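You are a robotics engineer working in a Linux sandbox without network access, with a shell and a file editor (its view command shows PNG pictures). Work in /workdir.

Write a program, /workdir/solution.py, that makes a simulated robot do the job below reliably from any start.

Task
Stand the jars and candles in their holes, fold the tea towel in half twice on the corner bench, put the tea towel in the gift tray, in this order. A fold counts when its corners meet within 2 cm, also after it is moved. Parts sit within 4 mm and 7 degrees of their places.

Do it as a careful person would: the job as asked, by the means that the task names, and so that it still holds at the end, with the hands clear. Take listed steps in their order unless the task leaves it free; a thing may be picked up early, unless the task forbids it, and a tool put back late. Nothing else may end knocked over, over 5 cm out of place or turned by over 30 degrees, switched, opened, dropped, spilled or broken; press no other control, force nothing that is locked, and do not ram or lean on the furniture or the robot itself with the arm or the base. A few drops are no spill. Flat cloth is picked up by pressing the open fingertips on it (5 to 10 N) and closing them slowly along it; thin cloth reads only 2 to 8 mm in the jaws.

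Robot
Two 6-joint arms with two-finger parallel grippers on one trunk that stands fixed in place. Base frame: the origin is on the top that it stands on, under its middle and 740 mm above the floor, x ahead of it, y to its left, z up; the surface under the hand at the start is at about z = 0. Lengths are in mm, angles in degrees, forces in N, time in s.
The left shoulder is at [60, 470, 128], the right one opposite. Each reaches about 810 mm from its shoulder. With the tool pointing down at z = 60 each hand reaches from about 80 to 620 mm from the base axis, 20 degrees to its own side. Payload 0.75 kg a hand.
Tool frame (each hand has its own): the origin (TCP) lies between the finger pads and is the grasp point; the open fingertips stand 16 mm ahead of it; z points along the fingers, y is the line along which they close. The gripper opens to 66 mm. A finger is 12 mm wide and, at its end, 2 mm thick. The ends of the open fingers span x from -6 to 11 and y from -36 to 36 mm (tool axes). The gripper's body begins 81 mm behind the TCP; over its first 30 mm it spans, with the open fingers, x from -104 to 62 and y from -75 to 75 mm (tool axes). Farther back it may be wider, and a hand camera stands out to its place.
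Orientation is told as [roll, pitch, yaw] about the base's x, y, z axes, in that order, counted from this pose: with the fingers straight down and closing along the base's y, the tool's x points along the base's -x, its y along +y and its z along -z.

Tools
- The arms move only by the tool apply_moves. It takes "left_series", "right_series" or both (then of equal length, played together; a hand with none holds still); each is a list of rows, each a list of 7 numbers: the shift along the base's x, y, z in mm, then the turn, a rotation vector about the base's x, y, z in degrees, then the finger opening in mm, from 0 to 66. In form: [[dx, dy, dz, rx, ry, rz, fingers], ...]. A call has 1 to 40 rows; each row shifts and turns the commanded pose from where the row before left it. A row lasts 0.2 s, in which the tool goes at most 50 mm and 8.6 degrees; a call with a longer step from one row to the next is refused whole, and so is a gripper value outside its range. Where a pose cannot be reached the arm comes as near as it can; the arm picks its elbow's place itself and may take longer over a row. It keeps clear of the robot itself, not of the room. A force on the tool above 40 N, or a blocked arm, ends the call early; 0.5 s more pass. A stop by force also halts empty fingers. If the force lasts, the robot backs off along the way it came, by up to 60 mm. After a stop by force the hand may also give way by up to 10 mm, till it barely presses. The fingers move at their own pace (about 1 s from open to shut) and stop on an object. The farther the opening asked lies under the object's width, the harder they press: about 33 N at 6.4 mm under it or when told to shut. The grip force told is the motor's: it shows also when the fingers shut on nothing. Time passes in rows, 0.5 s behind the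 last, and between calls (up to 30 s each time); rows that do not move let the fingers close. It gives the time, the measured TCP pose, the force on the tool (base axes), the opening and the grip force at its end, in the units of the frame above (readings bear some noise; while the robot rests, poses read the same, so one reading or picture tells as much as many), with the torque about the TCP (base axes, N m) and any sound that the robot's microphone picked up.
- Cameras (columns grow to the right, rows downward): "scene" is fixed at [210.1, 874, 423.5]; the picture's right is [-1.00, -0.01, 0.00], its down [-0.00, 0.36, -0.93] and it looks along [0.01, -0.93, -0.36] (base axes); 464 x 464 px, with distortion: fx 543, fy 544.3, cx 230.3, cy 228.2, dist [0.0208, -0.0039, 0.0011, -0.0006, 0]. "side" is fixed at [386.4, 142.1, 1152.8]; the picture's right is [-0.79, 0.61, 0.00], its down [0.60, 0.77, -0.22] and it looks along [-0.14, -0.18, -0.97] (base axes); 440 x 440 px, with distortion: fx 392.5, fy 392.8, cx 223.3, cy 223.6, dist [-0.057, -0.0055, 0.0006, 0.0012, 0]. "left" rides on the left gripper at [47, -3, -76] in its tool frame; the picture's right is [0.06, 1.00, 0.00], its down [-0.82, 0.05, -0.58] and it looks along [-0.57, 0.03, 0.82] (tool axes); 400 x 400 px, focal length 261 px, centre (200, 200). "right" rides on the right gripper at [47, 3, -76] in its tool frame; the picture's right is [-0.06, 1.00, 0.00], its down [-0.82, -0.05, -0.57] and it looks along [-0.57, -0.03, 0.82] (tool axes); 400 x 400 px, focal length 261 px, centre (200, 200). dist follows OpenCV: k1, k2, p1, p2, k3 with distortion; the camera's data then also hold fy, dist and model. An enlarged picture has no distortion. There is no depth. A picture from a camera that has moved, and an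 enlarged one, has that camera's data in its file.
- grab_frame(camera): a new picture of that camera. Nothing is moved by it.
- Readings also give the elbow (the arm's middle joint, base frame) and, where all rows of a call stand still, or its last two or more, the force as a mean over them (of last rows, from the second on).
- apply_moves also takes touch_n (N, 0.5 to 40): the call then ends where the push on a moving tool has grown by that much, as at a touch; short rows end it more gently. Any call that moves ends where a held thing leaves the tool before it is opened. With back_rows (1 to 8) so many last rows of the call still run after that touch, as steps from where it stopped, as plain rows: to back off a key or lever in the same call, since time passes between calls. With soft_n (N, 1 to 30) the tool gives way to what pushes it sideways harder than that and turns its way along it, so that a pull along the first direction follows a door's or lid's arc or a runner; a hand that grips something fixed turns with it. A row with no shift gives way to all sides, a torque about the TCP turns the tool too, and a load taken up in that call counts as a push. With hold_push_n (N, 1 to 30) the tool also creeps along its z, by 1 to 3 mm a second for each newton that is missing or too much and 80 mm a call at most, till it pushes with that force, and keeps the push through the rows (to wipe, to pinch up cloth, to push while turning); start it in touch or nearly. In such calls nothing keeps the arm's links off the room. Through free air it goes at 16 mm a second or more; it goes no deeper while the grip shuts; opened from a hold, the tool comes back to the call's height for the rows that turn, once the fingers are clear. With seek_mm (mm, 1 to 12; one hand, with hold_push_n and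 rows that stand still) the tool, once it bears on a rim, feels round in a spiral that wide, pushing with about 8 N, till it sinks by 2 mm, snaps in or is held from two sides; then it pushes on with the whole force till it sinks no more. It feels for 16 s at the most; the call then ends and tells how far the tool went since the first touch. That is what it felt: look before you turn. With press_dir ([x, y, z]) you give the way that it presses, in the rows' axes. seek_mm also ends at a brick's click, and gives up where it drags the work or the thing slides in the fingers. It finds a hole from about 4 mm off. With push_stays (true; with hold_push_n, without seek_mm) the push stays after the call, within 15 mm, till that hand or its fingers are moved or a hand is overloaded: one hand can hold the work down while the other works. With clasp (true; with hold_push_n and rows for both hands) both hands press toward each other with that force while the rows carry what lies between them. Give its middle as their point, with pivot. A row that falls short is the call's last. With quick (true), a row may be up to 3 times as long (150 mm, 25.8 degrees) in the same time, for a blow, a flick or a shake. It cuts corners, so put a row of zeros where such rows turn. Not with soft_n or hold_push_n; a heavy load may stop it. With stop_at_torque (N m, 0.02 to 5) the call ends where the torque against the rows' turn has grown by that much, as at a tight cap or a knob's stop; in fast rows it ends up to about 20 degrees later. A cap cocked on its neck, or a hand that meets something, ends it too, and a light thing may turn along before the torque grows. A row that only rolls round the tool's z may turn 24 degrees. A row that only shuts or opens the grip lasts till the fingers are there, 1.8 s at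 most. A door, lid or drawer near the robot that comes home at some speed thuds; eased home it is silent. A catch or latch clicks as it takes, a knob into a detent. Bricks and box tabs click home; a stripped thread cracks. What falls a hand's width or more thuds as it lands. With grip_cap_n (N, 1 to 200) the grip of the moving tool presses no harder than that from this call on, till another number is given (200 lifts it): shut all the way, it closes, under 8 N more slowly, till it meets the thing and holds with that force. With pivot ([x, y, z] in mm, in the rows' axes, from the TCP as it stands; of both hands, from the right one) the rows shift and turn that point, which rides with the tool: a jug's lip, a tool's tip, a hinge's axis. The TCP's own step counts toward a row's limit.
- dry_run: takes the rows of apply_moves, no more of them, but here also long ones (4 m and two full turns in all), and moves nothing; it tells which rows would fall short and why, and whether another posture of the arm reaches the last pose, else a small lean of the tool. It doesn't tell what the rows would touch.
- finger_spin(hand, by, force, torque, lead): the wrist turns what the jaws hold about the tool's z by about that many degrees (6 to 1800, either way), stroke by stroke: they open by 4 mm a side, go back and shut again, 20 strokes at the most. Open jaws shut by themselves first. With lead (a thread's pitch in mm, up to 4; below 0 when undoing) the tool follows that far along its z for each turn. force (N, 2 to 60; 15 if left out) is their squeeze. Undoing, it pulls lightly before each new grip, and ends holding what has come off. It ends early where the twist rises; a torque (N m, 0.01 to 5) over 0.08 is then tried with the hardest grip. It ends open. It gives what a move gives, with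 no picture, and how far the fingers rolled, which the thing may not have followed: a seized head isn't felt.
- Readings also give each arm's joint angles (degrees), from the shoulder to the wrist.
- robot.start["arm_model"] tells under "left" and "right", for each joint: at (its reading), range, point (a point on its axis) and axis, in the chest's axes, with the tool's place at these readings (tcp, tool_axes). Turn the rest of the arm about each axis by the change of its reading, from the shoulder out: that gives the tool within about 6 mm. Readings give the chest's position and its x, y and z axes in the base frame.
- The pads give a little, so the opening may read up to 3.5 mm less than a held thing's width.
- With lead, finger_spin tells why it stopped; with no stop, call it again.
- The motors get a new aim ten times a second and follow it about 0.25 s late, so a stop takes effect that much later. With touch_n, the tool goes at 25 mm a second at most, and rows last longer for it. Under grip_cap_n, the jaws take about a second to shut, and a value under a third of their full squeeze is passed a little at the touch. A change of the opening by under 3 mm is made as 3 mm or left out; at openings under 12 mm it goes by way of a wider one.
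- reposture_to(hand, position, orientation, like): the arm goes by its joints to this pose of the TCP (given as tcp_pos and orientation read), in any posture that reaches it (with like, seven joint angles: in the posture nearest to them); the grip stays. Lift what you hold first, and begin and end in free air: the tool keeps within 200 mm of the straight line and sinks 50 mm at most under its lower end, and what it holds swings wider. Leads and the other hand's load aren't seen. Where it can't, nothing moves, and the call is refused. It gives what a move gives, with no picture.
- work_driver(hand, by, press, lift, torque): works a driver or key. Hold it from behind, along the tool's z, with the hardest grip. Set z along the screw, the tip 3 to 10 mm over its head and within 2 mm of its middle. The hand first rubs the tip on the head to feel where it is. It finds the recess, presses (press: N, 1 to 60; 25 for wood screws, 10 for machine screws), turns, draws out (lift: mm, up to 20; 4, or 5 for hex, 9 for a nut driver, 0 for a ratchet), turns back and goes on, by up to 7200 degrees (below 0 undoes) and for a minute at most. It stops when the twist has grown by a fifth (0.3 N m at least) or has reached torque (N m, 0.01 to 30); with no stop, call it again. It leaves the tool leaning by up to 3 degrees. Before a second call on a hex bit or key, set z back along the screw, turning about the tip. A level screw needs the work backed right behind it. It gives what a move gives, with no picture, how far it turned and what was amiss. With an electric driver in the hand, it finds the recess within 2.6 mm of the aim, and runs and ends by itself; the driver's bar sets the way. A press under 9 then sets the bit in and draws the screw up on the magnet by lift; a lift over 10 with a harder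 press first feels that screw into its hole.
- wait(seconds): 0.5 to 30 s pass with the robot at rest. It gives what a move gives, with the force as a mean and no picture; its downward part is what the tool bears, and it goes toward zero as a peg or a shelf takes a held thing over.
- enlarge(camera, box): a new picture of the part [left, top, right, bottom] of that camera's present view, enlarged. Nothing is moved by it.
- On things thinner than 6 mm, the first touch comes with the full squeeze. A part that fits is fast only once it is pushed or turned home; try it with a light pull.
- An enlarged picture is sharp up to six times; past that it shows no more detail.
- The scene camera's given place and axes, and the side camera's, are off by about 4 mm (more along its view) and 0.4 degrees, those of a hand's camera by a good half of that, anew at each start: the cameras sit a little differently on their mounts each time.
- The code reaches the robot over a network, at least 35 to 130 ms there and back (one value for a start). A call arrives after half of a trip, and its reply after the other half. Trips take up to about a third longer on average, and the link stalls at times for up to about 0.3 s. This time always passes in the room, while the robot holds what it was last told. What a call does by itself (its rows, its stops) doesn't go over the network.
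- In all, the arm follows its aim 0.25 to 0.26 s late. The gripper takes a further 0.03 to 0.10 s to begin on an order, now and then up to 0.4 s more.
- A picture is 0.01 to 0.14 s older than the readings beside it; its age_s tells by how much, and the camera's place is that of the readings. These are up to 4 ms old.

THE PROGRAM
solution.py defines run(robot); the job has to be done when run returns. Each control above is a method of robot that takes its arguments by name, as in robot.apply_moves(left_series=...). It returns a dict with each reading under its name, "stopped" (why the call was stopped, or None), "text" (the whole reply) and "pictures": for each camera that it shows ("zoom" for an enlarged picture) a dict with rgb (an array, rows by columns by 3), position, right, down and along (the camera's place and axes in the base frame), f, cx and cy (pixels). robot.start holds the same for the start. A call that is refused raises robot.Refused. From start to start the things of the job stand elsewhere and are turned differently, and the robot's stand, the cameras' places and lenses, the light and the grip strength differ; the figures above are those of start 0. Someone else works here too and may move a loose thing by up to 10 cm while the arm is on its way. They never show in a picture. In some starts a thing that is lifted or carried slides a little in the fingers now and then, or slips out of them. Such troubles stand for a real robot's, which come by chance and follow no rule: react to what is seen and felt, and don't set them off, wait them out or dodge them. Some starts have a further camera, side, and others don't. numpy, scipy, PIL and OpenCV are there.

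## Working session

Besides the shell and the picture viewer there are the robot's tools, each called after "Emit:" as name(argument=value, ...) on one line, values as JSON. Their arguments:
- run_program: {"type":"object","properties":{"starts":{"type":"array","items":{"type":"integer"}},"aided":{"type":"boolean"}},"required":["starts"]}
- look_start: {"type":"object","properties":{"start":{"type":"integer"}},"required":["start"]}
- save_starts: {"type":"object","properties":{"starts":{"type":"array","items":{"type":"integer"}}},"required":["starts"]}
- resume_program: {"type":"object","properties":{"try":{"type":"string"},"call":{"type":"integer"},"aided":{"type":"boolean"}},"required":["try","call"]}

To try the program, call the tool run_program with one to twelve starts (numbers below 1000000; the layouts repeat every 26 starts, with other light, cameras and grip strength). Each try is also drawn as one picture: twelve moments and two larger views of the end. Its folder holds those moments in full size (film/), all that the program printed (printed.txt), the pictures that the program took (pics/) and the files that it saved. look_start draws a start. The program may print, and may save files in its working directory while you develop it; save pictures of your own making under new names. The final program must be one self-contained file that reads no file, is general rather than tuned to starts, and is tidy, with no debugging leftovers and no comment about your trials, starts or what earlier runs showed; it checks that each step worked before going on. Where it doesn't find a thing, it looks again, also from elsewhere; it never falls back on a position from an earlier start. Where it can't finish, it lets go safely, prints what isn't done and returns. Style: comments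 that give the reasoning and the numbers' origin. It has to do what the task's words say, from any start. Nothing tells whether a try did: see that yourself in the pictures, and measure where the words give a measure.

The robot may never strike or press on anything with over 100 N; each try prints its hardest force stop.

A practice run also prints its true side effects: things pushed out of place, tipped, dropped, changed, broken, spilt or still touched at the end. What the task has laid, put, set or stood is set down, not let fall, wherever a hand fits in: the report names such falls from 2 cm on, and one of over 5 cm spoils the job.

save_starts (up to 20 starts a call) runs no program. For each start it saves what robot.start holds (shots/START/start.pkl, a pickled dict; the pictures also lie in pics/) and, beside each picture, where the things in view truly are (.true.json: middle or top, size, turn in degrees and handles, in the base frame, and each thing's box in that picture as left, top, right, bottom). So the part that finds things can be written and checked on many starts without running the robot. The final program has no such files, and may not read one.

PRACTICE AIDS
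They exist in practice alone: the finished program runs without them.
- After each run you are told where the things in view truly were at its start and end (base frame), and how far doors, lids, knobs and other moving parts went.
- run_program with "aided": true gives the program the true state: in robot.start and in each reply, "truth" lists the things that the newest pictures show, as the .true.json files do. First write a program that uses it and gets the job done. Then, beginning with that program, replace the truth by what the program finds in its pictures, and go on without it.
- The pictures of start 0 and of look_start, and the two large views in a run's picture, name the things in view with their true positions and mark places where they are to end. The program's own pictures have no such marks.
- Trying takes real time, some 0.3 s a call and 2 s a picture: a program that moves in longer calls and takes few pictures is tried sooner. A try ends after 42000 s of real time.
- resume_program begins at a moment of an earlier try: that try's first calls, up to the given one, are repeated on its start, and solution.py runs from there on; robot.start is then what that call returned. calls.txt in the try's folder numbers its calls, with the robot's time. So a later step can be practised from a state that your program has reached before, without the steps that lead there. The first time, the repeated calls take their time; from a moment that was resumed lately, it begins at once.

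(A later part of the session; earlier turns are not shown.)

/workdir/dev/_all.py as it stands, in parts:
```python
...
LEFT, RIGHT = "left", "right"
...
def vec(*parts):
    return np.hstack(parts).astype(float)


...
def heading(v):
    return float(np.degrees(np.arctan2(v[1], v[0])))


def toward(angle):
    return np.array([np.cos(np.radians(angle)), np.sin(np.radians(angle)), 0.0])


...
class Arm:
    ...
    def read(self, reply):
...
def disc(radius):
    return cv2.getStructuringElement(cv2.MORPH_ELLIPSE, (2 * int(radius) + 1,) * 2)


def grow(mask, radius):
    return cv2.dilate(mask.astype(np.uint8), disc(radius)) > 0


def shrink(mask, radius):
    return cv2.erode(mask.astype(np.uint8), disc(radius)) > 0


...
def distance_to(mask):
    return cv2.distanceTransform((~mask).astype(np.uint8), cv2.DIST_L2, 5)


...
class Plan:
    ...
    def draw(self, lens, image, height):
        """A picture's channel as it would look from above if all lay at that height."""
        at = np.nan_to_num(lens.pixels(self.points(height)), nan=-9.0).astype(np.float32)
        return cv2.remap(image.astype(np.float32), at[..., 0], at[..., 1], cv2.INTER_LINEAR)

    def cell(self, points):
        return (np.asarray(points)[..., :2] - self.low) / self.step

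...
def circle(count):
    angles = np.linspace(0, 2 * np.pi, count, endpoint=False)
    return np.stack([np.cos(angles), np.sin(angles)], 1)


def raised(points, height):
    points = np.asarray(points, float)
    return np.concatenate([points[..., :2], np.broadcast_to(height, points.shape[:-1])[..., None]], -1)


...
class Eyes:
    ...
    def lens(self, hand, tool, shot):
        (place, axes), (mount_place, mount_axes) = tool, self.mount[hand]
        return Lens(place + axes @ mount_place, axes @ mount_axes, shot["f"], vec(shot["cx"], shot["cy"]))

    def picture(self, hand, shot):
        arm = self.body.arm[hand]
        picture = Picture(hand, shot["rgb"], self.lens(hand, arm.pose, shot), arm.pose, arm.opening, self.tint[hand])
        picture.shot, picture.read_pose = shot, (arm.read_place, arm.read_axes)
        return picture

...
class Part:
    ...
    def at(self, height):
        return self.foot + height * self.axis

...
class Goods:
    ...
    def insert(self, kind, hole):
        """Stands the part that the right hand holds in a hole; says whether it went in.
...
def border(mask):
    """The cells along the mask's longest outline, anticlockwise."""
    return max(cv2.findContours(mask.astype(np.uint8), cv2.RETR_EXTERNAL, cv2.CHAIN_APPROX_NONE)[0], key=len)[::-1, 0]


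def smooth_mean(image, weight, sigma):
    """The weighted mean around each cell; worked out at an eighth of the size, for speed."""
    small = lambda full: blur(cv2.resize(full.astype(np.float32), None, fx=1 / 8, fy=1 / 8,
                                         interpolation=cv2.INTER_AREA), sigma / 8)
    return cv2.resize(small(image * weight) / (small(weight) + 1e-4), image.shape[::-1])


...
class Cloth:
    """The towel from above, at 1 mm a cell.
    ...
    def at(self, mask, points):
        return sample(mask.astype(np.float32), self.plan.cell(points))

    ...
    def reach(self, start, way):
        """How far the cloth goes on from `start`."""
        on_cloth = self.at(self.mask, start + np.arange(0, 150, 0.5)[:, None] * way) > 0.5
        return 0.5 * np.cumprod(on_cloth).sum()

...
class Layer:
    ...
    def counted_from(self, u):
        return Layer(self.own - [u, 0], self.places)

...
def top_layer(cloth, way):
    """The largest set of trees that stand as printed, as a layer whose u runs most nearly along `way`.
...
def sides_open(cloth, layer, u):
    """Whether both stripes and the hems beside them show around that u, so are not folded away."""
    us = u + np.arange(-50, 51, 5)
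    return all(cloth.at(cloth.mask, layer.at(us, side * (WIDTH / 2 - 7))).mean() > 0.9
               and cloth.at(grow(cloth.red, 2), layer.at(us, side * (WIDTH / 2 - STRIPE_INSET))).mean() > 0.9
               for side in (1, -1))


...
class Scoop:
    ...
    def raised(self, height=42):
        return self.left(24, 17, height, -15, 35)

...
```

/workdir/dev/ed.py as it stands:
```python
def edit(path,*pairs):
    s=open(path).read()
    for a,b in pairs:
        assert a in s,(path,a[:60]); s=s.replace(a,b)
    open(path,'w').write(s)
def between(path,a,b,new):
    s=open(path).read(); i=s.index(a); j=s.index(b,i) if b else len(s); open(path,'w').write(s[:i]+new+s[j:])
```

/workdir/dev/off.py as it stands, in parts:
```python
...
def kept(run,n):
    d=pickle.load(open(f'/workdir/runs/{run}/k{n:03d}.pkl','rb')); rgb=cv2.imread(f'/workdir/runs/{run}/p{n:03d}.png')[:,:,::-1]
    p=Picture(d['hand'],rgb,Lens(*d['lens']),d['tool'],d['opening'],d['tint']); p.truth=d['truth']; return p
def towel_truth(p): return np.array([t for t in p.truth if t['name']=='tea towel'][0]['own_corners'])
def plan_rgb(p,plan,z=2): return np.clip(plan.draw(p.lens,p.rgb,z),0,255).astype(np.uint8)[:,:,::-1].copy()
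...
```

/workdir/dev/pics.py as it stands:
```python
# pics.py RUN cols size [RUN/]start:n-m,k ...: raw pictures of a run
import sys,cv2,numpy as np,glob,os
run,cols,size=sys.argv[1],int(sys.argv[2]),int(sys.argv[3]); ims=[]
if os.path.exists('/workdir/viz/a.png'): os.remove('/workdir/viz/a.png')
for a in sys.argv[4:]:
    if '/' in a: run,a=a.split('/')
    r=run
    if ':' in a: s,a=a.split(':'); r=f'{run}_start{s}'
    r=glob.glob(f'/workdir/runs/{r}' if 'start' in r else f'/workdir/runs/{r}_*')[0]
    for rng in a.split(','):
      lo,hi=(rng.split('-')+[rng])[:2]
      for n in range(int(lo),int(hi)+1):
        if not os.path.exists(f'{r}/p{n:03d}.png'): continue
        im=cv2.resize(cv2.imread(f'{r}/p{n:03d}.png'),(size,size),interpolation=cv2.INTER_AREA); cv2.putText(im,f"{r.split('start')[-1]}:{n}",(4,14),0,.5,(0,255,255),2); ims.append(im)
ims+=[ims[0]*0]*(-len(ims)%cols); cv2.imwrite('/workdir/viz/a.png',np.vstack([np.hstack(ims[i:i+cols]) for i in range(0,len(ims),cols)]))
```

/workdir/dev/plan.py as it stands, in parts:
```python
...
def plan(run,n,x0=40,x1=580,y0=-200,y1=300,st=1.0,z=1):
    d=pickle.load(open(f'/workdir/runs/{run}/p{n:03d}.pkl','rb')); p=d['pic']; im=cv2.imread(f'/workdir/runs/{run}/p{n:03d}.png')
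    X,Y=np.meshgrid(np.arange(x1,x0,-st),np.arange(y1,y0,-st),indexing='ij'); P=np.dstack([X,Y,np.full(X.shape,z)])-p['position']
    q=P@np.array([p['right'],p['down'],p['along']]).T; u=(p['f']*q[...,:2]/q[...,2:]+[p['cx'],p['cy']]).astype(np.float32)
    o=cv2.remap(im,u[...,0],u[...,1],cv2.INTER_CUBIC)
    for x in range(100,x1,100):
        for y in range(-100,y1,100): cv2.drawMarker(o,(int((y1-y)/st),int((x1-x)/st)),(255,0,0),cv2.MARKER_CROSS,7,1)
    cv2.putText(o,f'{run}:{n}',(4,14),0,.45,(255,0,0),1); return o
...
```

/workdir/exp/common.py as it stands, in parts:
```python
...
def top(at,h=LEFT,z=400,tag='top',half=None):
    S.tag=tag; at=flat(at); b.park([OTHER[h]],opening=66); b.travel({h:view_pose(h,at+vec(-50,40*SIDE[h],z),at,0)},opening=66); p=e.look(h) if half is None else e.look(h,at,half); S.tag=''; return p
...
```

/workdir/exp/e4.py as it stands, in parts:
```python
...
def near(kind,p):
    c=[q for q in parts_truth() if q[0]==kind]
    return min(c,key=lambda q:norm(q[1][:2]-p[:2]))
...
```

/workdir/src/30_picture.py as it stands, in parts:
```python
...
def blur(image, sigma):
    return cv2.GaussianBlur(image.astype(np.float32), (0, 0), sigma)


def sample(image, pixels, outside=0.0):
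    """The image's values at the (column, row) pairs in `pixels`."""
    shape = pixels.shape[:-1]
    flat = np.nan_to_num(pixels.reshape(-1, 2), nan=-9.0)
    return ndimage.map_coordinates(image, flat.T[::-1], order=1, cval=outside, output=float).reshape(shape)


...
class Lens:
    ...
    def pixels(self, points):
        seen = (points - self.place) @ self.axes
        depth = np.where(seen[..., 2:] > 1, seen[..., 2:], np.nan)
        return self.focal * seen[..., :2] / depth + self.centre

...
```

```bash
cd /workdir/dev && cat > t84.py <<'E'
from off import *
import re
for d in sorted(glob.glob('/workdir/runs/10[012]_start*')):
    run=d.split('/')[-1]
    try: lines=open(d+'/notes.txt').read().split('\n')
    except: continue
    for i,l in enumerate(lines):
        if (m:=re.search(r'LOOK \[(.*?)\]',l)) and ('FLAT' in lines[i+1] or 'stretch' in lines[i-1]):
            last=[int(x) for x in m.group(1).split(',')]
            P=[kept(run,n) for n in last]; out=[]
            for sel in (P,[p for p in P if p.hand==LEFT],[p for p in P if p.hand==RIGHT]):
                y=top_layer(Cloth(sel),toward(0)); out.append('%5.1f n%2d'%(y.shear,len(y.own)) if y else 'None')
            # row by row, from the right picture: heading of v in each column, and of u between columns
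            cols=sorted(set(y.own[:,0])); vs=[]; us=[]
            for u in cols:
                k=np.flatnonzero(y.own[:,0]==u); k=k[np.argsort(y.own[k,1])]
                vs.append('%.1f'%(heading(y.places[k[-1]]-y.places[k[0]])-90) if len(k)>1 else '-')
            for u,u2 in zip(cols,cols[1:]):
                hs=[heading(y.places[b]-y.places[a]) for a in range(len(y.own)) for b in range(len(y.own)) if y.own[a,0]==u and y.own[b,0]==u2 and y.own[a,1]==y.own[b,1]]
                us.append('%.1f'%np.mean(hs) if hs else '-')
            print(run,last[0],' | '.join(out),' v:',' '.join(vs),' u:',' '.join(us))
        elif 'stretch' in l: print('      stretch',l.split('}')[1][:6],l.split('{')[1][0])
        elif 'HALF' in l and 'fold_across' in lines[i-1]: print('      ->',l.split('Half')[-1])
E
python3 t84.py
```

```text
102_start0 92   2.7 n14 |   1.8 n13 |   3.4 n14  v: 0.1 1.4 0.2 -0.2 -1.4  u: 3.0 1.8 2.5 6.5
      stretch  19.4  l
102_start0 96  -0.5 n14 |  -1.2 n13 |   0.8 n13  v: 2.0 2.2 1.9 1.5 -2.6  u: 0.6 0.0 0.3 5.6
      -> (300,23,0)a-179 e1/1 s4/4 c196/196 (400,160,2) (393,161,1) (400,-113,1) (401,-113,3) gaps [7, 2, 273, 274, 273, 274]
102_start1 96   0.7 n15 |   1.1 n12 |   1.7 n15  v: 1.0 1.2 1.5 1.9 2.5  u: 3.9 4.3 2.7 2.7
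      -> (299,-25,0)a-179 e-0/0 s11/1 c197/197 (390,114,1) (370,84,1) (389,-173,3) (391,-161,2) gaps [36, 12, 275, 257, 287, 245]
102_start1 110  -1.0 n15 |  -2.3 n10 |  -0.2 n14  v: 4.3 4.7 3.9 4.1 -3.1  u: 2.1 2.1 1.9 2.6
      stretch  9.8 - r
102_start1 114   0.3 n13 |   0.4 n10 |   0.7 n13  v: 2.5 2.4 2.4 2.7 -  u: 3.0 3.5 3.1 5.1
      -> (301,-26,0)a-180 e-1/0 s6/4 c198/197 (389,112,1) (385,99,3) (392,-168,3) (391,-166,1) gaps [13, 3, 278, 267, 280, 265]
102_start10 94   3.2 n15 |   1.0 n13 |   1.5 n15  v: 2.3 2.7 2.8 2.7 2.9  u: 4.6 4.9 3.3 4.6
      stretch  22.5  l
102_start10 98  -1.8 n15 |  -4.1 n13 |  -3.7 n13  v: 4.2 5.0 6.4 5.4 5.0  u: 2.0 0.4 0.8 4.8
      -> (292,57,0)a-176 e2/0 s12/2 c196/184 (376,203,2) (380,173,1) (396,-85,2) (395,-70,3) gaps [30, 15, 273, 258, 288, 243]
102_start10 111  -0.3 n10 |  -2.6 n 9 |  -1.8 n 8  v: 1.9 1.7 1.4 -  u: -0.4 0.3 -2.6
      -> (303,53,0)a179 e2/2 s5/7 c196/196 (397,194,1) (396,178,3) (395,-88,3) (393,-79,1) gaps [16, 9, 273, 266, 282, 257]
102_start16 104   1.9 n13 |   2.3 n13 |   2.3 n11  v: -3.6 -4.5 -4.7 -3.5 -  u: -4.4 -2.2 -1.7 -1.1
      stretch  15.1  l
102_start16 108  -1.8 n13 |  -1.5 n13 |  -1.4 n11  v: -2.3 -1.9 -1.3 -1.3 -  u: -4.5 -4.1 -3.3 -0.9
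      -> (300,23,0)a-180 e1/-1 s6/6 c196/196 (403,161,3) (398,166,1) (401,-111,1) (403,-107,2) gaps [7, 4, 268, 277, 272, 273]
102_start4 118  -1.8 n 8 |  -1.9 n11 |  -1.7 n12  v: 4.1 4.0 4.2 4.6 -  u: 2.3 3.1 1.3 5.1
      stretch  14.7  r
102_start4 122  -0.2 n12 |   3.6 n11 |   3.6 n12  v: 2.4 0.4 0.9 1.6 -  u: 6.9 5.5 4.4 2.8
      stretch  10.0  r
102_start4 126   1.6 n10 |   5.0 n11 |   5.3 n11  v: 0.3 -0.5 -0.2 0.8 -  u: 9.2 5.7 4.8 2.1
      -> (293,7,0)a177 e-1/0 s4/3 c194/196 (387,142,1) (401,137,1) (386,-134,14) (387,-132,1) gaps [14, 13, 274, 271, 276, 269]
102_start4 137  -4.1 n 9 |  -0.1 n11 |  -0.1 n11  v: -0.3 -0.1 -0.3 -0.3  u: -0.0 -0.9 0.5
      stretch  27.8  r
102_start4 141   4.6 n12 |   6.8 n 8 |   7.0 n 9  v: - -6.2 -5.3 -3.4  u: 7.0 5.0 1.4
      -> (157,7,0)a-179 e13/1 s6/0 cnan/nan (382,144,1) (390,69,6) (225,-138,4) (391,-129,1) gaps [75, 166, 273, 264, 322, 198]
102_start5 94   0.8 n15 |   1.4 n13 |   2.0 n15  v: 0.0 0.2 0.6 0.4 0.5  u: 2.6 3.3 1.9 2.1
      -> (299,15,0)a179 e0/-1 s9/3 c196/195 (403,155,1) (384,145,1) (399,-127,4) (384,-102,3) gaps [21, 29, 257, 272, 282, 247]
102_start6 91   3.1 n14 |   2.1 n12 |   2.5 n12  v: 1.5 1.6 0.3 0.8 3.7  u: 3.2 3.4 3.8 5.5
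      stretch  21.7  l
102_start6 95  -1.6 n15 |  -2.7 n15 |  -1.6 n12  v: 3.1 3.8 4.0 3.3 3.4  u: 1.4 0.7 0.7 5.4
      -> (303,-5,0)a179 e-0/0 s3/4 c196/197 (395,126,4) (396,128,1) (390,-146,1) (391,-145,2) gaps [3, 1, 271, 274, 272, 273]
```

```bash
cd /workdir && python3 dev/pics.py 102 4 380 10:100-102,105 5:96-99 && sed -n '/^#357 /,/^#369 /p' runs/102_start10/log.txt | cut -c1-260
```

```text
#357 pic 101 {'camera': 'right', 'box': [42, 24, 325, 307]} 
#358 t=581.4 apply left_s=20 right_=20 l [400.3, 147.8, 67.1] [3.5, -8.7, -90.0] F[0.0, -1.4, 2.3] o43.9 g0.0 | r [416.2, -71.9, 67.0] [0.4, -11.2, 91.0] F[0.4, 1.1, 2.3] o43.6 g0.2
#359 t=582.5 apply left_s=3 right_=3 l [397.2, 144.5, 31.0] [2.8, -9.4, -90.5] F[0.6, -0.6, 2.7] o43.9 g0.0 | r [413.0, -69.5, 31.8] [0.7, -11.7, 90.9] F[0.4, 0.9, 1.3] o43.6 g0.1
#360 t=583.9 apply left_s=4 right_=4 l [399.1, 144.5, 17.0] [2.9, -9.9, -90.4] F[-0.1, 0.1, 11.9] o44.3 g0.7 | r [414.2, -68.3, 18.7] [0.5, -12.0, 90.9] F[-1.7, -2.4, 5.9] o43.6 g0.1
#361 t=585.1 apply left_s=3 right_=3 hold_p=8 l [399.1, 144.7, 17.0] [2.8, -9.9, -90.3] F[-0.5, -0.7, 12.3] o44.3 g0.6 | r [414.2, -68.2, 18.6] [0.4, -12.0, 90.9] F[-3.5, -4.9, 9.4] o43.6 g0.2
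#362 t=592.5 apply left_s=9 right_=9 hold_p=8 l [400.2, 145.3, 16.8] [2.9, -9.9, -90.5] F[-3.1, 1.8, 9.6] o3.2 g4.9 | r [415.3, -65.1, 18.4] [-0.1, -12.5, 91.2] F[0.5, -1.3, 9.6] o2.7 g8.8
#363 t=593.9 apply left_s=4 right_=4 l [394.4, 150.8, 40.5] [0.5, -7.9, -90.4] F[-0.4, -1.0, -3.1] o2.9 g3.8 | r [409.1, -70.6, 35.1] [2.7, -9.8, 90.7] F[1.2, 0.3, -2.8] o2.5 g8.5
#364 t=598.0 apply left_s=17 right_=17 l [475.7, 160.8, 227.1] [2.6, -11.6, -89.4] F[-7.1, 3.8, -5.0] o2.9 g3.9 | r [474.5, -68.3, 226.8] [1.0, -22.9, 88.7] F[-7.6, -4.7, -4.6] o2.5 g8.7
#365 t=602.6 apply left_s=20 right_=20 l [198.3, 150.8, 31.5] [48.0, -11.4, -105.2] F[0.7, -2.5, 1.2] o2.9 g3.8 | r [204.2, -64.5, 25.2] [-45.0, -11.7, 100.0] F[0.8, 3.5, 2.6] o2.5 g8.8
#366 t=604.0 apply left_s=1 right_=1 l [198.4, 152.7, 30.8] [47.9, -11.3, -104.9] F[0.3, -1.4, 0.9] o23.8 g0.0 | r [204.8, -66.2, 23.4] [-45.1, -11.2, 99.9] F[0.3, -0.2, 2.2] o23.6 g0.1
#367 t=606.2 apply left_s=8 right_=8 l [190.2, 160.4, 118.2] [14.0, -13.5, -95.0] F[0.3, -1.3, -3.9] o23.8 g0.1 | r [193.0, -70.6, 116.3] [-10.4, -13.8, 92.3] F[-0.2, -0.6, -4.2] o23.6 g0.1
#368 t=609.6 apply left_s=14 right_=14 l [253.8, 105.8, 321.4] [14.6, 11.3, -97.9] F[-3.2, 8.1, -4.8] o65.9 g0.0 | r [302.4, -329.5, 278.8] [-0.4, -0.4, -1.2] F[1.7, 0.7, -2.6] o66.1 g0.1
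#369 pic 102 {'camera': 'left', 'box': [47, 0, 292, 245]} 
```

View /workdir/viz/a.png

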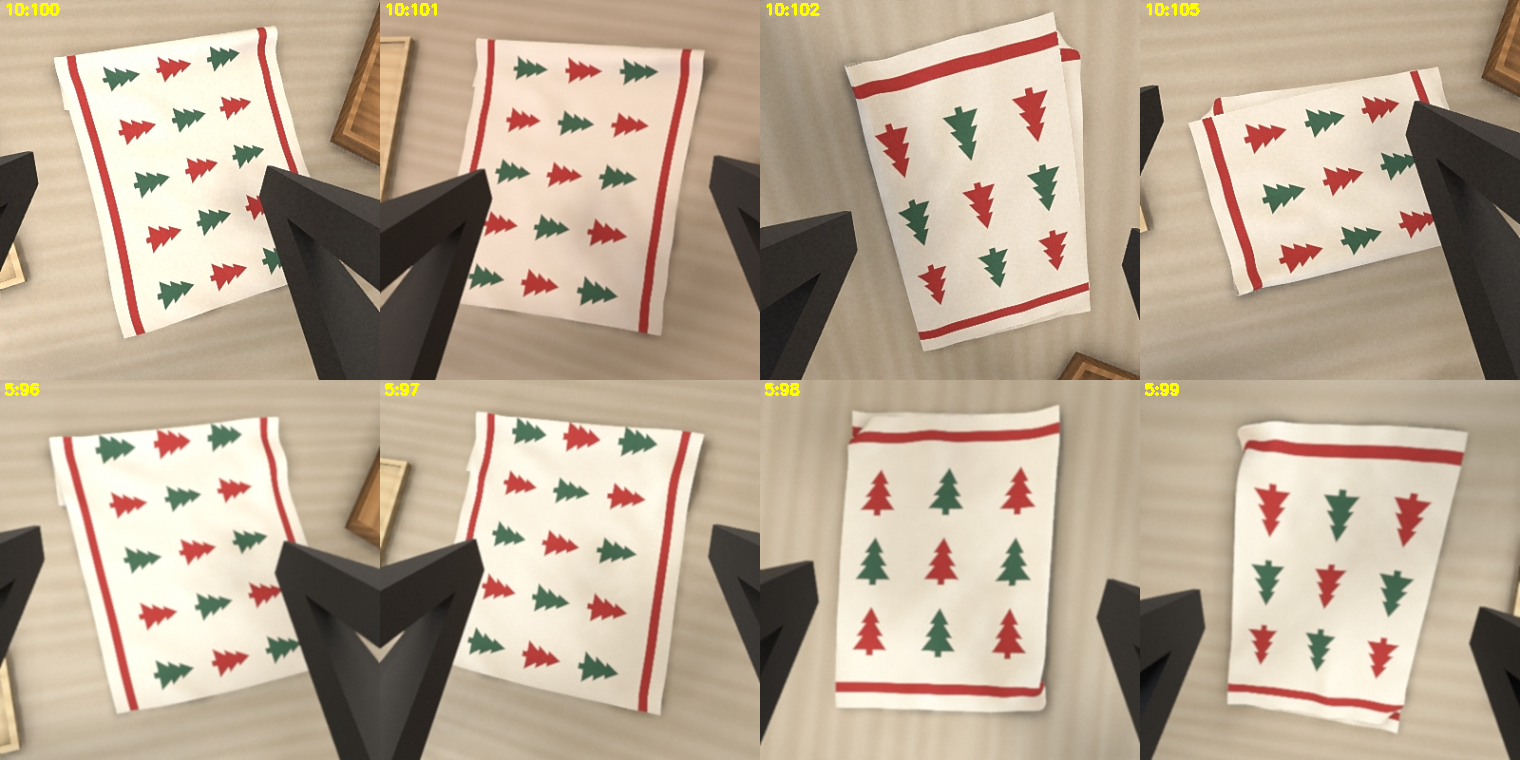

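```bash
cd /workdir/dev && cat > t85.py <<'E'
from off import *
import re
for d in sorted(glob.glob('/workdir/runs/102_start*')):
    run=d.split('/')[-1]
    lines=open(d+'/notes.txt').read().split('\n')
    for i,l in enumerate(lines):
        if (m:=re.search(r'LOOK \[(.*?)\]',l)) and ('fold_across' in lines[i+1] or 'FLAT' in lines[i+1] and 'fold_across' in lines[i+2]):
            last=[int(x) for x in m.group(1).split(',')]
            P=[kept(run,n) for n in last]; out=[]; F=towel_truth(P[0]); near=F[np.argsort(F[:,0])[:2]]; near=near[np.argsort(-near[:,1])]
            for sel in (P,[p for p in P if p.hand==LEFT],[p for p in P if p.hand==RIGHT]):
                c=Cloth(sel); y=top_layer(c,toward(0))
                out.append(' '.join('(%5.1f %5.1f)'%tuple((y.at(0,s*135)-n)[:2]) for s,n in zip((1,-1),near))+' mid %.0f %.0f'%(y.at(196,114)[0],y.at(196,-114)[0]))
            print(run[9:],' | '.join(out))
E
python3 t85.py; cat ../src/15_bias.py; sed -n '/^class Survey/,$p' ../src/40_tray.py
```

```text
0 ( -4.8   1.2) ( -8.1   9.4) mid 407 411 | ( -4.4   3.7) (-10.8  10.2) mid 407 411 | ( -4.1  -0.3) ( -8.3   7.3) mid 407 411
1 ( -5.1   3.7) (  3.3   3.2) mid 391 400 | ( -4.0   4.1) (  1.0   5.0) mid 391 397 | ( -3.3   0.3) (  2.4   3.2) mid 393 400
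1 (  2.3  -1.5) (  2.2  -2.1) mid 393 404 | (  2.7  -2.7) (  1.5   3.1) mid 393 403 | (  2.8  -6.1) (  2.1  -1.2) mid 393 404
10 (  4.5  -0.1) ( -1.4   7.1) mid 399 412 | (  1.8   0.9) (  6.6   4.6) mid 397 420 | ( -2.0   0.4) (  1.6   6.5) mid 392 414
10 (  6.7  -1.0) ( -4.2   1.3) mid 418 415 | (  3.6  -0.9) (  2.8   1.2) mid 416 423 | (  1.0  -2.9) ( -1.9   1.6) mid 411 416
16 ( -7.1  -2.3) ( -5.0   5.7) mid 413 406 | ( -6.5  -2.1) ( -6.2   5.5) mid 413 405 | ( -5.8  -2.9) ( -5.4   5.6) mid 413 406
4 ( -3.6   2.3) (  3.9  -1.3) mid 392 411 | (  0.7   0.9) (-11.6   5.7) mid 396 397 | ( 10.9   0.5) ( -2.5   0.3) mid 406 407
4 (  0.1   2.1) (  7.1  -1.6) mid 449 450 | ( 60.8  10.2) ( 49.9   7.8) mid 513 498 | (  8.2   5.9) (  0.8  -1.1) mid 462 447
5 (-12.9   3.4) ( -7.2   6.6) mid 404 409 | (-11.6   3.9) (-11.0   8.8) mid 405 406 | (-10.8   3.3) ( -8.4   6.0) mid 407 408
6 ( -2.6   2.7) ( -1.4   6.8) mid 404 414 | ( -3.5   3.1) ( -0.1   9.0) mid 404 416 | ( -4.4   0.1) ( -0.3   5.6) mid 401 415


# ---------------------------------------------------------------- the arms' hidden errors

def cross_matrix(v):
    return np.cross(np.eye(3), v)


class PoseBias:
    """The difference between where an arm reads its hand and where the hand truly is.

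    Each link, and the arm's foot, may sit a little turned and shifted. That gives 63 terms:
    21 that turn the hand, 21 that shift it and 21 that shift it through the links' levers."""

    SPREAD = vec([1.1] * 21, [1.8] * 21, [0.3] * 21)

    def __init__(self, hand):
        self.hand = hand
        self.terms = np.zeros(len(self.SPREAD))

    def effect(self, place, axes):
        """The matrix that takes the terms to the hand's turn and shift at this pose."""
        frames, elbow, wrist, tcp = links(self.hand, joints(self.hand, place, axes))
        frames = [np.eye(3)] + frames
        pivots = [SHOULDER[self.hand]] * 3 + [elbow] + [wrist] * 3
        levers = [np.radians(cross_matrix(pivot - tcp)) @ frame for pivot, frame in zip(pivots, frames)]
        none = np.zeros((3, 21))
        return np.block([[np.hstack(frames), none, none], [none, np.hstack(frames), np.hstack(levers)]])

    def true_pose(self, place, axes):
        error = self.effect(place, axes) @ self.terms
        return place + error[3:], turn(error[:3]) @ axes

    def read_pose(self, place, axes):
        pose = place, axes
        for _ in range(2):
            error = self.effect(*pose) @ self.terms
            pose = place - error[3:], turn(-error[:3]) @ axes
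        return pose
class Survey:
    """A Kalman filter over both arms' hidden errors and the tray's pose, fed by views of the tray."""

    # What the model of the arms leaves unexplained in one view: degrees, then mm.
    VIEW_NOISE = np.diag(vec([0.15] * 3, [0.6] * 3) ** 2)

    def __init__(self, body):
        self.bias = {hand: body.arm[hand].bias for hand in HANDS}
        self.tray = None
        self.covariance = np.diag(vec(PoseBias.SPREAD, PoseBias.SPREAD, 0, 0, 0) ** 2)

    def loosen_tray(self, shift, yaw):
        self.covariance[-3:, -3:] += np.diag(vec(shift, shift, yaw) ** 2)

    def restart_tray(self, pose):
        self.tray = Tray(pose)
        self.covariance[-3:], self.covariance[:, -3:] = 0, 0
        self.loosen_tray(60, 20)

    def slopes(self, picture):
        """How the camera's pose, taken relative to the tray, follows the filter's state."""
        size = len(PoseBias.SPREAD)
        effect = self.bias[picture.hand].effect(*picture.read_pose)
        effect[3:] += np.radians(cross_matrix(picture.tool[0] - picture.lens.place)) @ effect[:3]
        slopes = np.zeros((6, len(self.covariance)))
        first = HANDS.index(picture.hand) * size
        slopes[:, first:first + size] = effect
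        slopes[3:5, -3:-1] = -np.eye(2)
        slopes[:, -1] = -vec(UP, np.radians(np.cross(UP, picture.lens.place - vec(self.tray.pose[:2], 0))))
        return slopes

    def doubt(self, picture):
        slopes = self.slopes(picture)
        return slopes @ self.covariance @ slopes.T + self.VIEW_NOISE

    def surprise(self, picture, change, information):
        return float(change @ np.linalg.solve(self.doubt(picture) + self.noise(information), change))

    @staticmethod
    def noise(information):
        # Neighbouring edge points err together, so they are worth less than their number.
        return np.linalg.inv(information / 3 + np.diag(1 / vec([8] * 3, [80] * 3) ** 2))

    def learn(self, picture, change, information):
        slopes = self.slopes(picture)
        gain = self.covariance @ slopes.T @ np.linalg.inv(self.doubt(picture) + self.noise(information))
        self.covariance -= gain @ slopes @ self.covariance
        self.covariance = (self.covariance + self.covariance.T) / 2
        step = gain @ change
        for hand, terms in zip(HANDS, np.split(step[:-3], 2)):
            self.bias[hand].terms += terms
        self.tray.pose += step[-3:]
```

```bash
cd /workdir/dev && cat > t86.py <<'E'
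from off import *
import re
for run,ns in (('102_start4',(98,102,106,114,118,137,180)),('102_start16',(100,122,126,130,134,138)),('102_start1',(106,)),('102_start10',(107,))):
    for n in ns:
        P=[kept(run,k) for k in range(n,n+4)]; cloth=Cloth(P); found=top_layer(cloth,toward(0))
        print(run[9:],n,end=' ')
        if found is None: print(None); continue
        for layer in (found,found.counted_from(-65))[:1]:
            ends=[cloth.reach(layer.at(20,v),-layer.u)-20 for v in (-125,-100,-35,30,100,125)]
            def upto(side):
                us=np.arange(20,390,5); ok=(cloth.at(cloth.mask,layer.at(us,side*128))>.5)&(cloth.at(grow(cloth.red,2),layer.at(us,side*116.4))>.5)
                return ''.join('#' if o else '.' for o in ok[:62])
            print('n',len(layer.own),'a%.0f'%layer.angle,'maxu',layer.own[:,0].max(),np.round(ends),sides_open(cloth,layer,70),sides_open(cloth,layer,195)); print('      ',upto(1)); print('      ',upto(-1))
E
python3 t86.py
```

```text
4 98 n 11 a1 maxu 292.5 [ 0.  0. -2.  1. -6. -8.] False True
       ############################################################..
       ...########################################################...
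4 102 n 8 a3 maxu 227.5 [-18.  -2.   0.   0.   9.  10.] True True
       ############################################################..
       ###########################################################...
4 106 n 12 a3 maxu 292.5 [-20. -20.  -1.   6.  -2.  -4.] False True
       ##############################################################
       .....................##########################.###########...
4 114 n 9 a4 maxu 162.5 [-0.  0.  0. -3. -2. -4.] True False
       ###########################################..............##...
       ######################################............#####.......
4 118 n 8 a3 maxu 227.5 [ 0. -0.  0.  0.  8.  6.] True True
       ############################################################..
       ##########################################################....
4 137 n 9 a1 maxu 227.5 [ 2.  2. -2.  0. -2. -3.] True True
       ###################################################...........
       #################################################.............
4 180 n 11 a1 maxu 292.5 [-20. -20.  -6.   3.  -4. -17.] False True
       ###################################################...########
       .........................####################################.
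16 100 n 13 a-1 maxu 292.5 [-11.  -1.  -0.   0.  -0.  -0.] True True
       ##############################################################
       #################################################.......######
16 122 n 10 a-3 maxu 227.5 [ 0.  2. -0.  0.  0. -0.] True False
       ####################################.......########...........
       ########################################################......
16 126 n 15 a1 maxu 292.5 [-16. -17. -16. -16. -19. -19.] True True
       ##############################################################
       ##############################################################
16 130 n 10 a-1 maxu 227.5 [-2. -0.  0.  0.  0.  0.] True False
       #####################################.........................
       #####################################...###############.......
16 134 n 15 a2 maxu 292.5 [-18. -18. -18. -16. -19. -20.] True True
       .#############################################################
       #############################################################.
16 138 n 10 a-3 maxu 227.5 [-2. -0. -0.  0. -0. -1.] True False
       #####################################.........#...###.........
       #######################################...#############.......
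1 106 n 11 a0 maxu 227.5 [  2.   1.   1.   1.  -2. -10.] True True
       ################################################..#...........
       ####################################################..........
10 107 n 12 a4 maxu 227.5 [ -0.  -1.   0.   2.   2. -10.] True True
       ##########################################################....
       ################################################..............
```

```bash
cd /workdir/dev && cat > t87.py <<'E'
from off import *
ims=[]
for a in sys.argv[1:]:
    run,n=a.split(':'); n=int(n); run=run.replace('/','_start')
    P=[kept(run,k) for k in range(n,n+4)]; cloth=Cloth(P); y=top_layer(cloth,toward(0))
    pl=cloth.plan; row=[]
    for p in P[2:]:
        row.append(plan_rgb(p,pl))
    m=np.dstack([np.clip(cloth.whiteness*150,0,255)]*3).astype(np.uint8); m[cloth.red]=(0,0,255); m[cloth.ink&~cloth.red]=(0,200,0)
    cv2.drawContours(m,[border(cloth.mask)[:,None]],-1,(255,255,0),1); row.append(m)
    for im in row:
        for c in towel_truth(P[0]): cv2.circle(im,tuple(int(v) for v in pl.cell(c)),3,(255,0,255),-1)
        if y:
            for q in y.places: cv2.circle(im,tuple(int(v) for v in pl.cell(q)),3,(255,0,0),-1)
    lo,hi=pl.cell(vec(150,-200,0)).astype(int),pl.cell(vec(560,220,0)).astype(int); lo,hi=np.minimum(lo,hi),np.maximum(lo,hi)
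    ims.append(np.hstack([im[lo[1]:hi[1],lo[0]:hi[0]] for im in row]))
cv2.imwrite('/workdir/viz/a.png',np.vstack(ims))
E
python3 t87.py 102/4:98 102/4:106 102/4:118
```

```text
(no output)
```

View /workdir/viz/a.png

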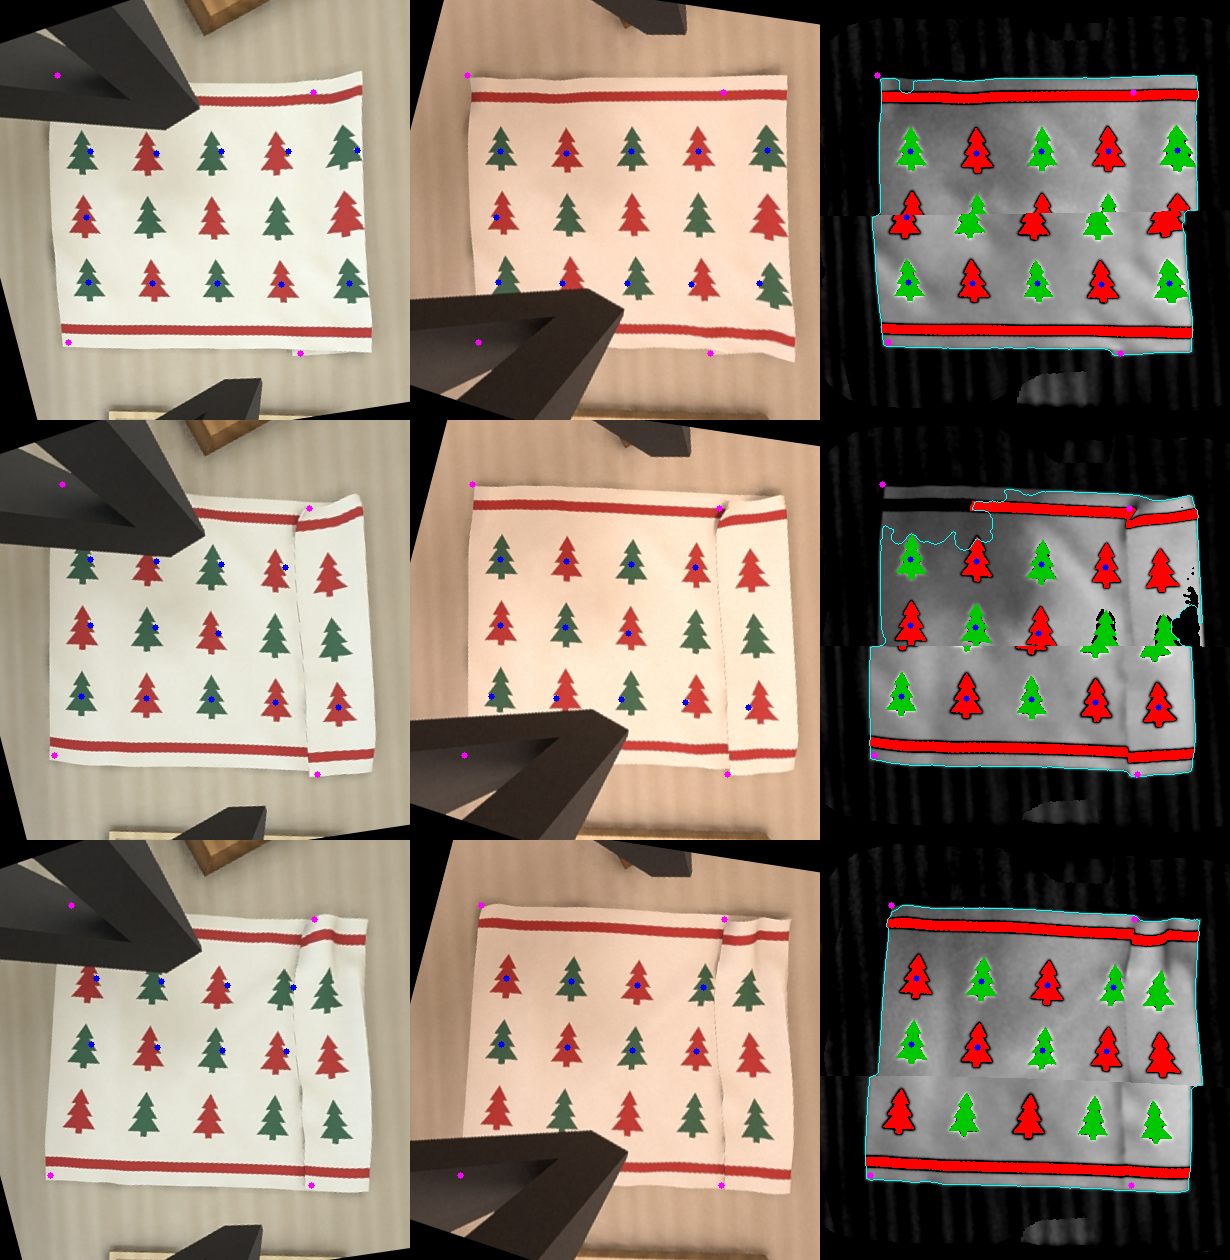

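```bash
cd /workdir/dev && sed -n '/^class Picture/,/def fingers/p' ../src/30_picture.py && cat > t88.py <<'E'
from off import *
import matplotlib; matplotlib.use('Agg'); import matplotlib.pyplot as plt
cases=[('102_start10',102,-180,'e',-1),('102_start16',113,-100,'s',-1),('102_start1',101,-96,'s',1),('102_start5',99,-96,'s',1),('102_start4',131,-96,'s',1),('102_start0',101,-96,'e',1)]
f,ax=plt.subplots(len(cases),3,figsize=(15,13))
for (run,n,ang,kind,side),a in zip(cases,ax):
    p=kept(run,n); c=Cloth([p],4.0); top=top_layer(c,toward(ang))
    if kind=='e': starts,way=top.at(12,side*np.arange(95,108,2.)),-top.u
    else: starts,way=top.at(np.arange(10,50,6.),side*125),side*top.v
    steps=np.arange(0,56,.5); px=p.lens.pixels(raised(starts[:,None]+steps[:,None]*way,2.0))
    a[0].plot(steps,sample(blur(p.rgb[...,2],.7),px).T); a[1].plot(steps,sample(blur(p.warmth,1),px).T); a[1].set_ylim(-.25,.2)
    m=px.reshape(-1,2).mean(0).astype(int); a[2].imshow(p.rgb.astype(np.uint8)); a[2].plot(*px[0].T,'b',lw=.5); a[2].plot(*px[-1].T,'b',lw=.5); a[2].set_xlim(m[0]-80,m[0]+80); a[2].set_ylim(m[1]+50,m[1]-50)
plt.tight_layout(); plt.savefig('/workdir/viz/a.png',dpi=80)
E
python3 t88.py 2>&1 | tail -3
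```

```text
class Picture:
    """A hand camera's picture with its true pose and its colours told apart.

    Colours are logarithms of channel ratios, counted from the bench's own tint, so that they
    depend neither on shade nor on the camera's colour cast. Measured this way, `warmth` (red to
    blue) is -0.1 on the towel's white, 0 on the bench, 0.2 on the board and 0.7 on the tray;
    `yellow` (green to blue, less red to green) is 0 on all these, 0.5 on wax, over 0.7 on
    lids and below -0.5 on red."""

    def __init__(self, hand, rgb, lens, tool, opening, tint=None):
        self.hand, self.lens, self.tool = hand, lens, tool
        self.rgb = rgb.astype(np.float32)
        self.free = ~self.fingers(opening)
        log = np.log(blur(self.rgb, 0.9) + 3)
        ratios = np.dstack([log[..., 0] - log[..., 1], log[..., 1] - log[..., 2]])
        self.tint = self.bench_tint(ratios) if tint is None else tint
        red, green = np.moveaxis(ratios - self.tint, -1, 0).astype(np.float32)
        self.warmth, self.yellow, self.redness = red + green, green - red, red
        self.light = blur(self.rgb[..., :2].mean(2), 0.6)

    def fingers(self, opening):
    import matplotlib; matplotlib.use('Agg'); import matplotlib.pyplot as plt
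    ^^^^^^^^^^^^^^^^^
ModuleNotFoundError: No module named 'matplotlib'
```

View /workdir/viz/a.png

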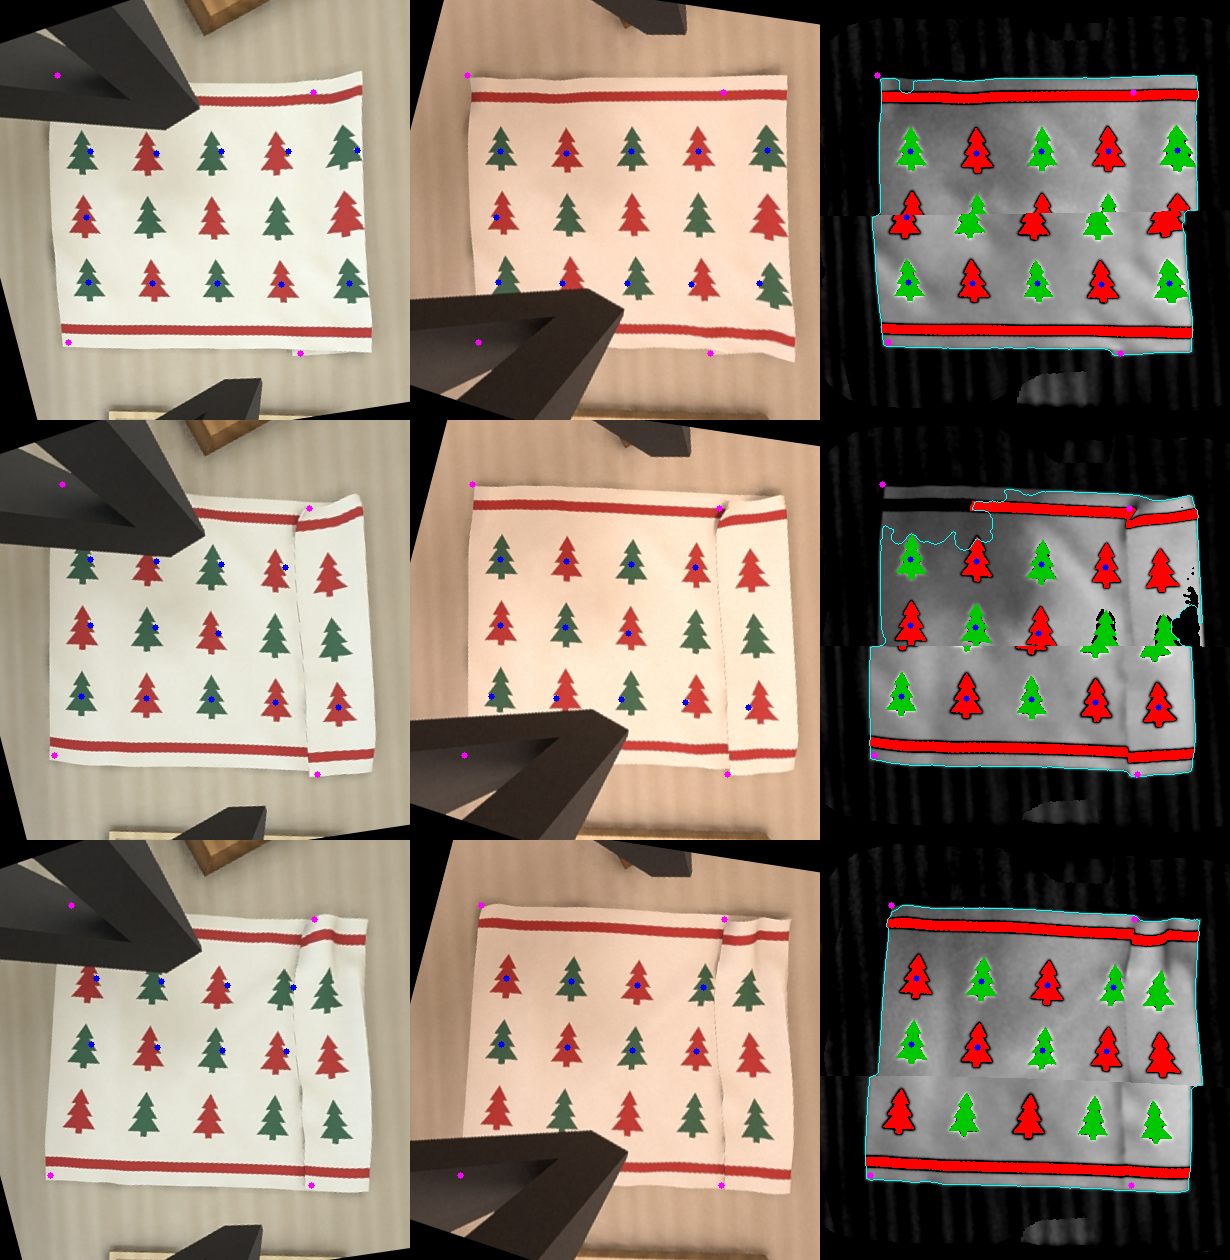

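```bash
cd /workdir/dev && cat > t88.py <<'E'
from off import *
cases=[('102_start10',102,-180,'e',-1),('102_start10',102,-180,'e',1),('102_start16',113,-100,'s',-1),('102_start1',101,-96,'s',1),('102_start5',99,-96,'s',1),('102_start4',131,-96,'s',1),('102_start0',101,-96,'e',1)]
for (run,n,ang,kind,side) in cases:
    p=kept(run,n); c=Cloth([p],4.0); top=top_layer(c,toward(ang))
    if kind=='e': starts,way=top.at(12,side*np.arange(95,108,2.)),-top.u
    else: starts,way=top.at(np.arange(10,50,6.),side*125),side*top.v
    steps=np.arange(0,56,2.); px=p.lens.pixels(raised(starts[:,None]+steps[:,None]*way,2.0))
    print(run,n,kind,side); print(' B',' '.join('%3d'%v for v in np.median(sample(blur(p.rgb[...,2],.7),px),0))); print(' W',' '.join('%3d'%v for v in np.median(sample(blur(p.warmth,1),px)*100,0)))
E
python3 t88.py 2>&1 | tail -30
```

```text
102_start10 102 e -1
 B 211 212 212 212 212 210 195 111 102  91  79  67  67  88 152 156 156 153 151 149 150 151 154 155 158 159 162 161
 W -12 -12 -12 -12 -11 -11  -2  24  37  40  46  53  57  41   9   3  -1  -1   0   0   0   0   0   0   0  -1  -2  -2
102_start10 102 e 1
 B 204 205 206 204 205 204 204 157 129 132 137 142 145 148 149 149 148 146 144 143 142 142 143 143 144 145 148 139
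 W -11 -11 -11 -11 -10 -10  -9  -3   1   2   1   0   0   0  -1  -1   0   0   0   1   1   1   1   0   0   0  -1  -1
102_start16 113 s -1
 B 184 185 187 186 187 175 117 117 128 135 140 145 150 152 155 152 151 149 148 147 149 152 156 156   0   0   0   0
 W -11 -11 -11 -11 -11 -10  -3   0  -1  -2  -3  -4  -5  -5  -5  -4  -3  -2  -2  -1  -2  -2  -4  -4   0   0   0   0
102_start1 101 s 1
 B  66 139 206 211 210 210 209 207 204 201 201 200 190 155 146 146 145 144 144 144 142 142 143 145 148 150 151 151
 W  62  22  -4 -11 -12 -12 -12 -11 -11 -10 -10 -10  -7  -2   0   1   1   1   1   2   2   2   2   1   0   0   0   0
102_start5 99 s 1
 B 118 185 227 229 228 228 228 227 215 202 198 176 152 149 151 154 157 160 162 164 164 163 161 158 156 155 156 157
 W  35   7  -9 -12 -13 -13 -13 -12 -10  -9  -7  -4   0   1   1   1   0   0   0   0   0   0   0   0   0   0   0   0
102_start4 131 s 1
 B 191 213 225 225 226 227 200 157 151 152 153 153 154 153 154 155 157 159 161 163 165 164 163 162 160 159 156 154
 W   9  -6 -10 -11 -11 -10  -6  -2   1   2   2   2   3   3   3   2   2   1   1   0   0   0   0   1   1   2   2   3
102_start0 101 e 1
 B 211 211 211 211 211 211 209 161 129 133 140 146 147 149 150 150 150 149 150 151 150 151 152 151 151 150 150 151
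 W -11 -11 -11 -11 -11 -11 -10  -5   0   0   0   0   0   0   0   0   0   0   0   0   0   0   0   0   0   0   0   0
```

```bash
cd /workdir && cp dev/_all.py /tmp/old_all.py && python3 - <<'E'
import sys; sys.path.insert(0,'dev')
from ed import *
between('src/70_cloth_sight.py','    # White and bench differ little','class Cloth:','''    # White and bench differ little, and by the light: both are measured here, in and around the
    # print, from which hardly any white lies farther than 40 mm.
    away = distance_to((red | green) & (blur(pale, 12) > 0.3))
    plain, white = pale & (away > 40) & (abs(warmth) < 0.09), pale & (away > 6) & (away < 12)
    blue = plan.draw(picture.lens, blur(picture.rgb[..., 2], 0.5), height)

    def toward_white(channel, bench, usual):
        above = channel - smooth_mean(channel, bench, 40)
        return above / (max(np.median(above[white]), usual / 2) if white.sum() > 300 else usual)

    cool = toward_white(-warmth, plain & (warmth > smooth_mean(warmth, plain, 40) - 0.04), 0.1)
    bright = toward_white(np.log(blue + 3), plain & (blue > 0.97 * smooth_mean(blue, plain, 40)), 0.3)
    # Shade warms the white, yet leaves it brighter than the bench; only folds are darker than that.
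    whiteness = np.maximum(cool, (cool + bright) / 2) * (pale & (away < 75))
    # Both inks are dark in blue, and their true edge lies halfway down to that.
    dark = seen & (blue < 0.62 * cv2.dilate(cv2.erode(blue, disc(1)), disc(7)))
    red, green = (shrink(ink, 2) | dark & grow(ink, 2) for ink in (red, green))
    return np.dstack([whiteness, red, green]), seen


''')
E
cd dev && cat > t89.py <<'E'
from off import *
import re,random
old={}; exec(open('/tmp/old_all.py').read(),old)
items=[]
for d in sorted(glob.glob('/workdir/runs/102_start*')+glob.glob('/workdir/runs/09[3-9]_start*')+glob.glob('/workdir/runs/10[01]_start*')+glob.glob('/workdir/runs/089_start*')):
    try: txt=open(d+'/notes.txt').read()
    except: continue
    ls=re.findall(r'(?:LOOK|HALF|QUARTER) \[(.*?)\]',txt)
    random.seed(1); random.shuffle(ls)
    items+=[(d.split('/')[-1],int(l.split(',')[-1-(i%2 if ',' in l else 0)])) for i,l in enumerate(ls[:4])]
res=[]
for run,n in items:
    try: a=old['Cloth']([kept(run,n)]); p=kept(run,n); c=Cloth([p])
    except Exception as x: continue
    diff=shrink(a.mask^c.mask,2).sum()
    if diff>15:
        im=plan_rgb(p,c.plan)
        for m,col in ((a.mask,(0,0,255)),(c.mask,(255,0,0))):
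            if m.any(): cv2.drawContours(im,[border(m)[:,None]],-1,col,1)
        m=c.plan.cell(c.middle).astype(int); im=cv2.getRectSubPix(im,(440,440),tuple(map(float,m))); cv2.putText(im,f'{run} {n}',(4,16),0,.6,(0,255,255),2); res.append((diff,cv2.resize(im,(330,330),interpolation=cv2.INTER_AREA)))
print(len(items),len(res),sorted(int(r[0]) for r in res))
ims=[r[1] for r in sorted(res,key=lambda r:-r[0])[:12]]; ims+=[ims[0]*0]*(-len(ims)%4)
cv2.imwrite('/workdir/viz/a.png',np.vstack([np.hstack(ims[i:i+4]) for i in range(0,len(ims),4)]))
E
time python3 t89.py
```

```text
109 29 [32, 32, 33, 38, 42, 44, 57, 88, 105, 109, 110, 110, 145, 147, 147, 195, 309, 493, 497, 620, 758, 819, 872, 894, 1037, 1115, 1888, 3112, 3623]
real	0m57.337s
user	0m54.953s
sys	0m4.382s
```

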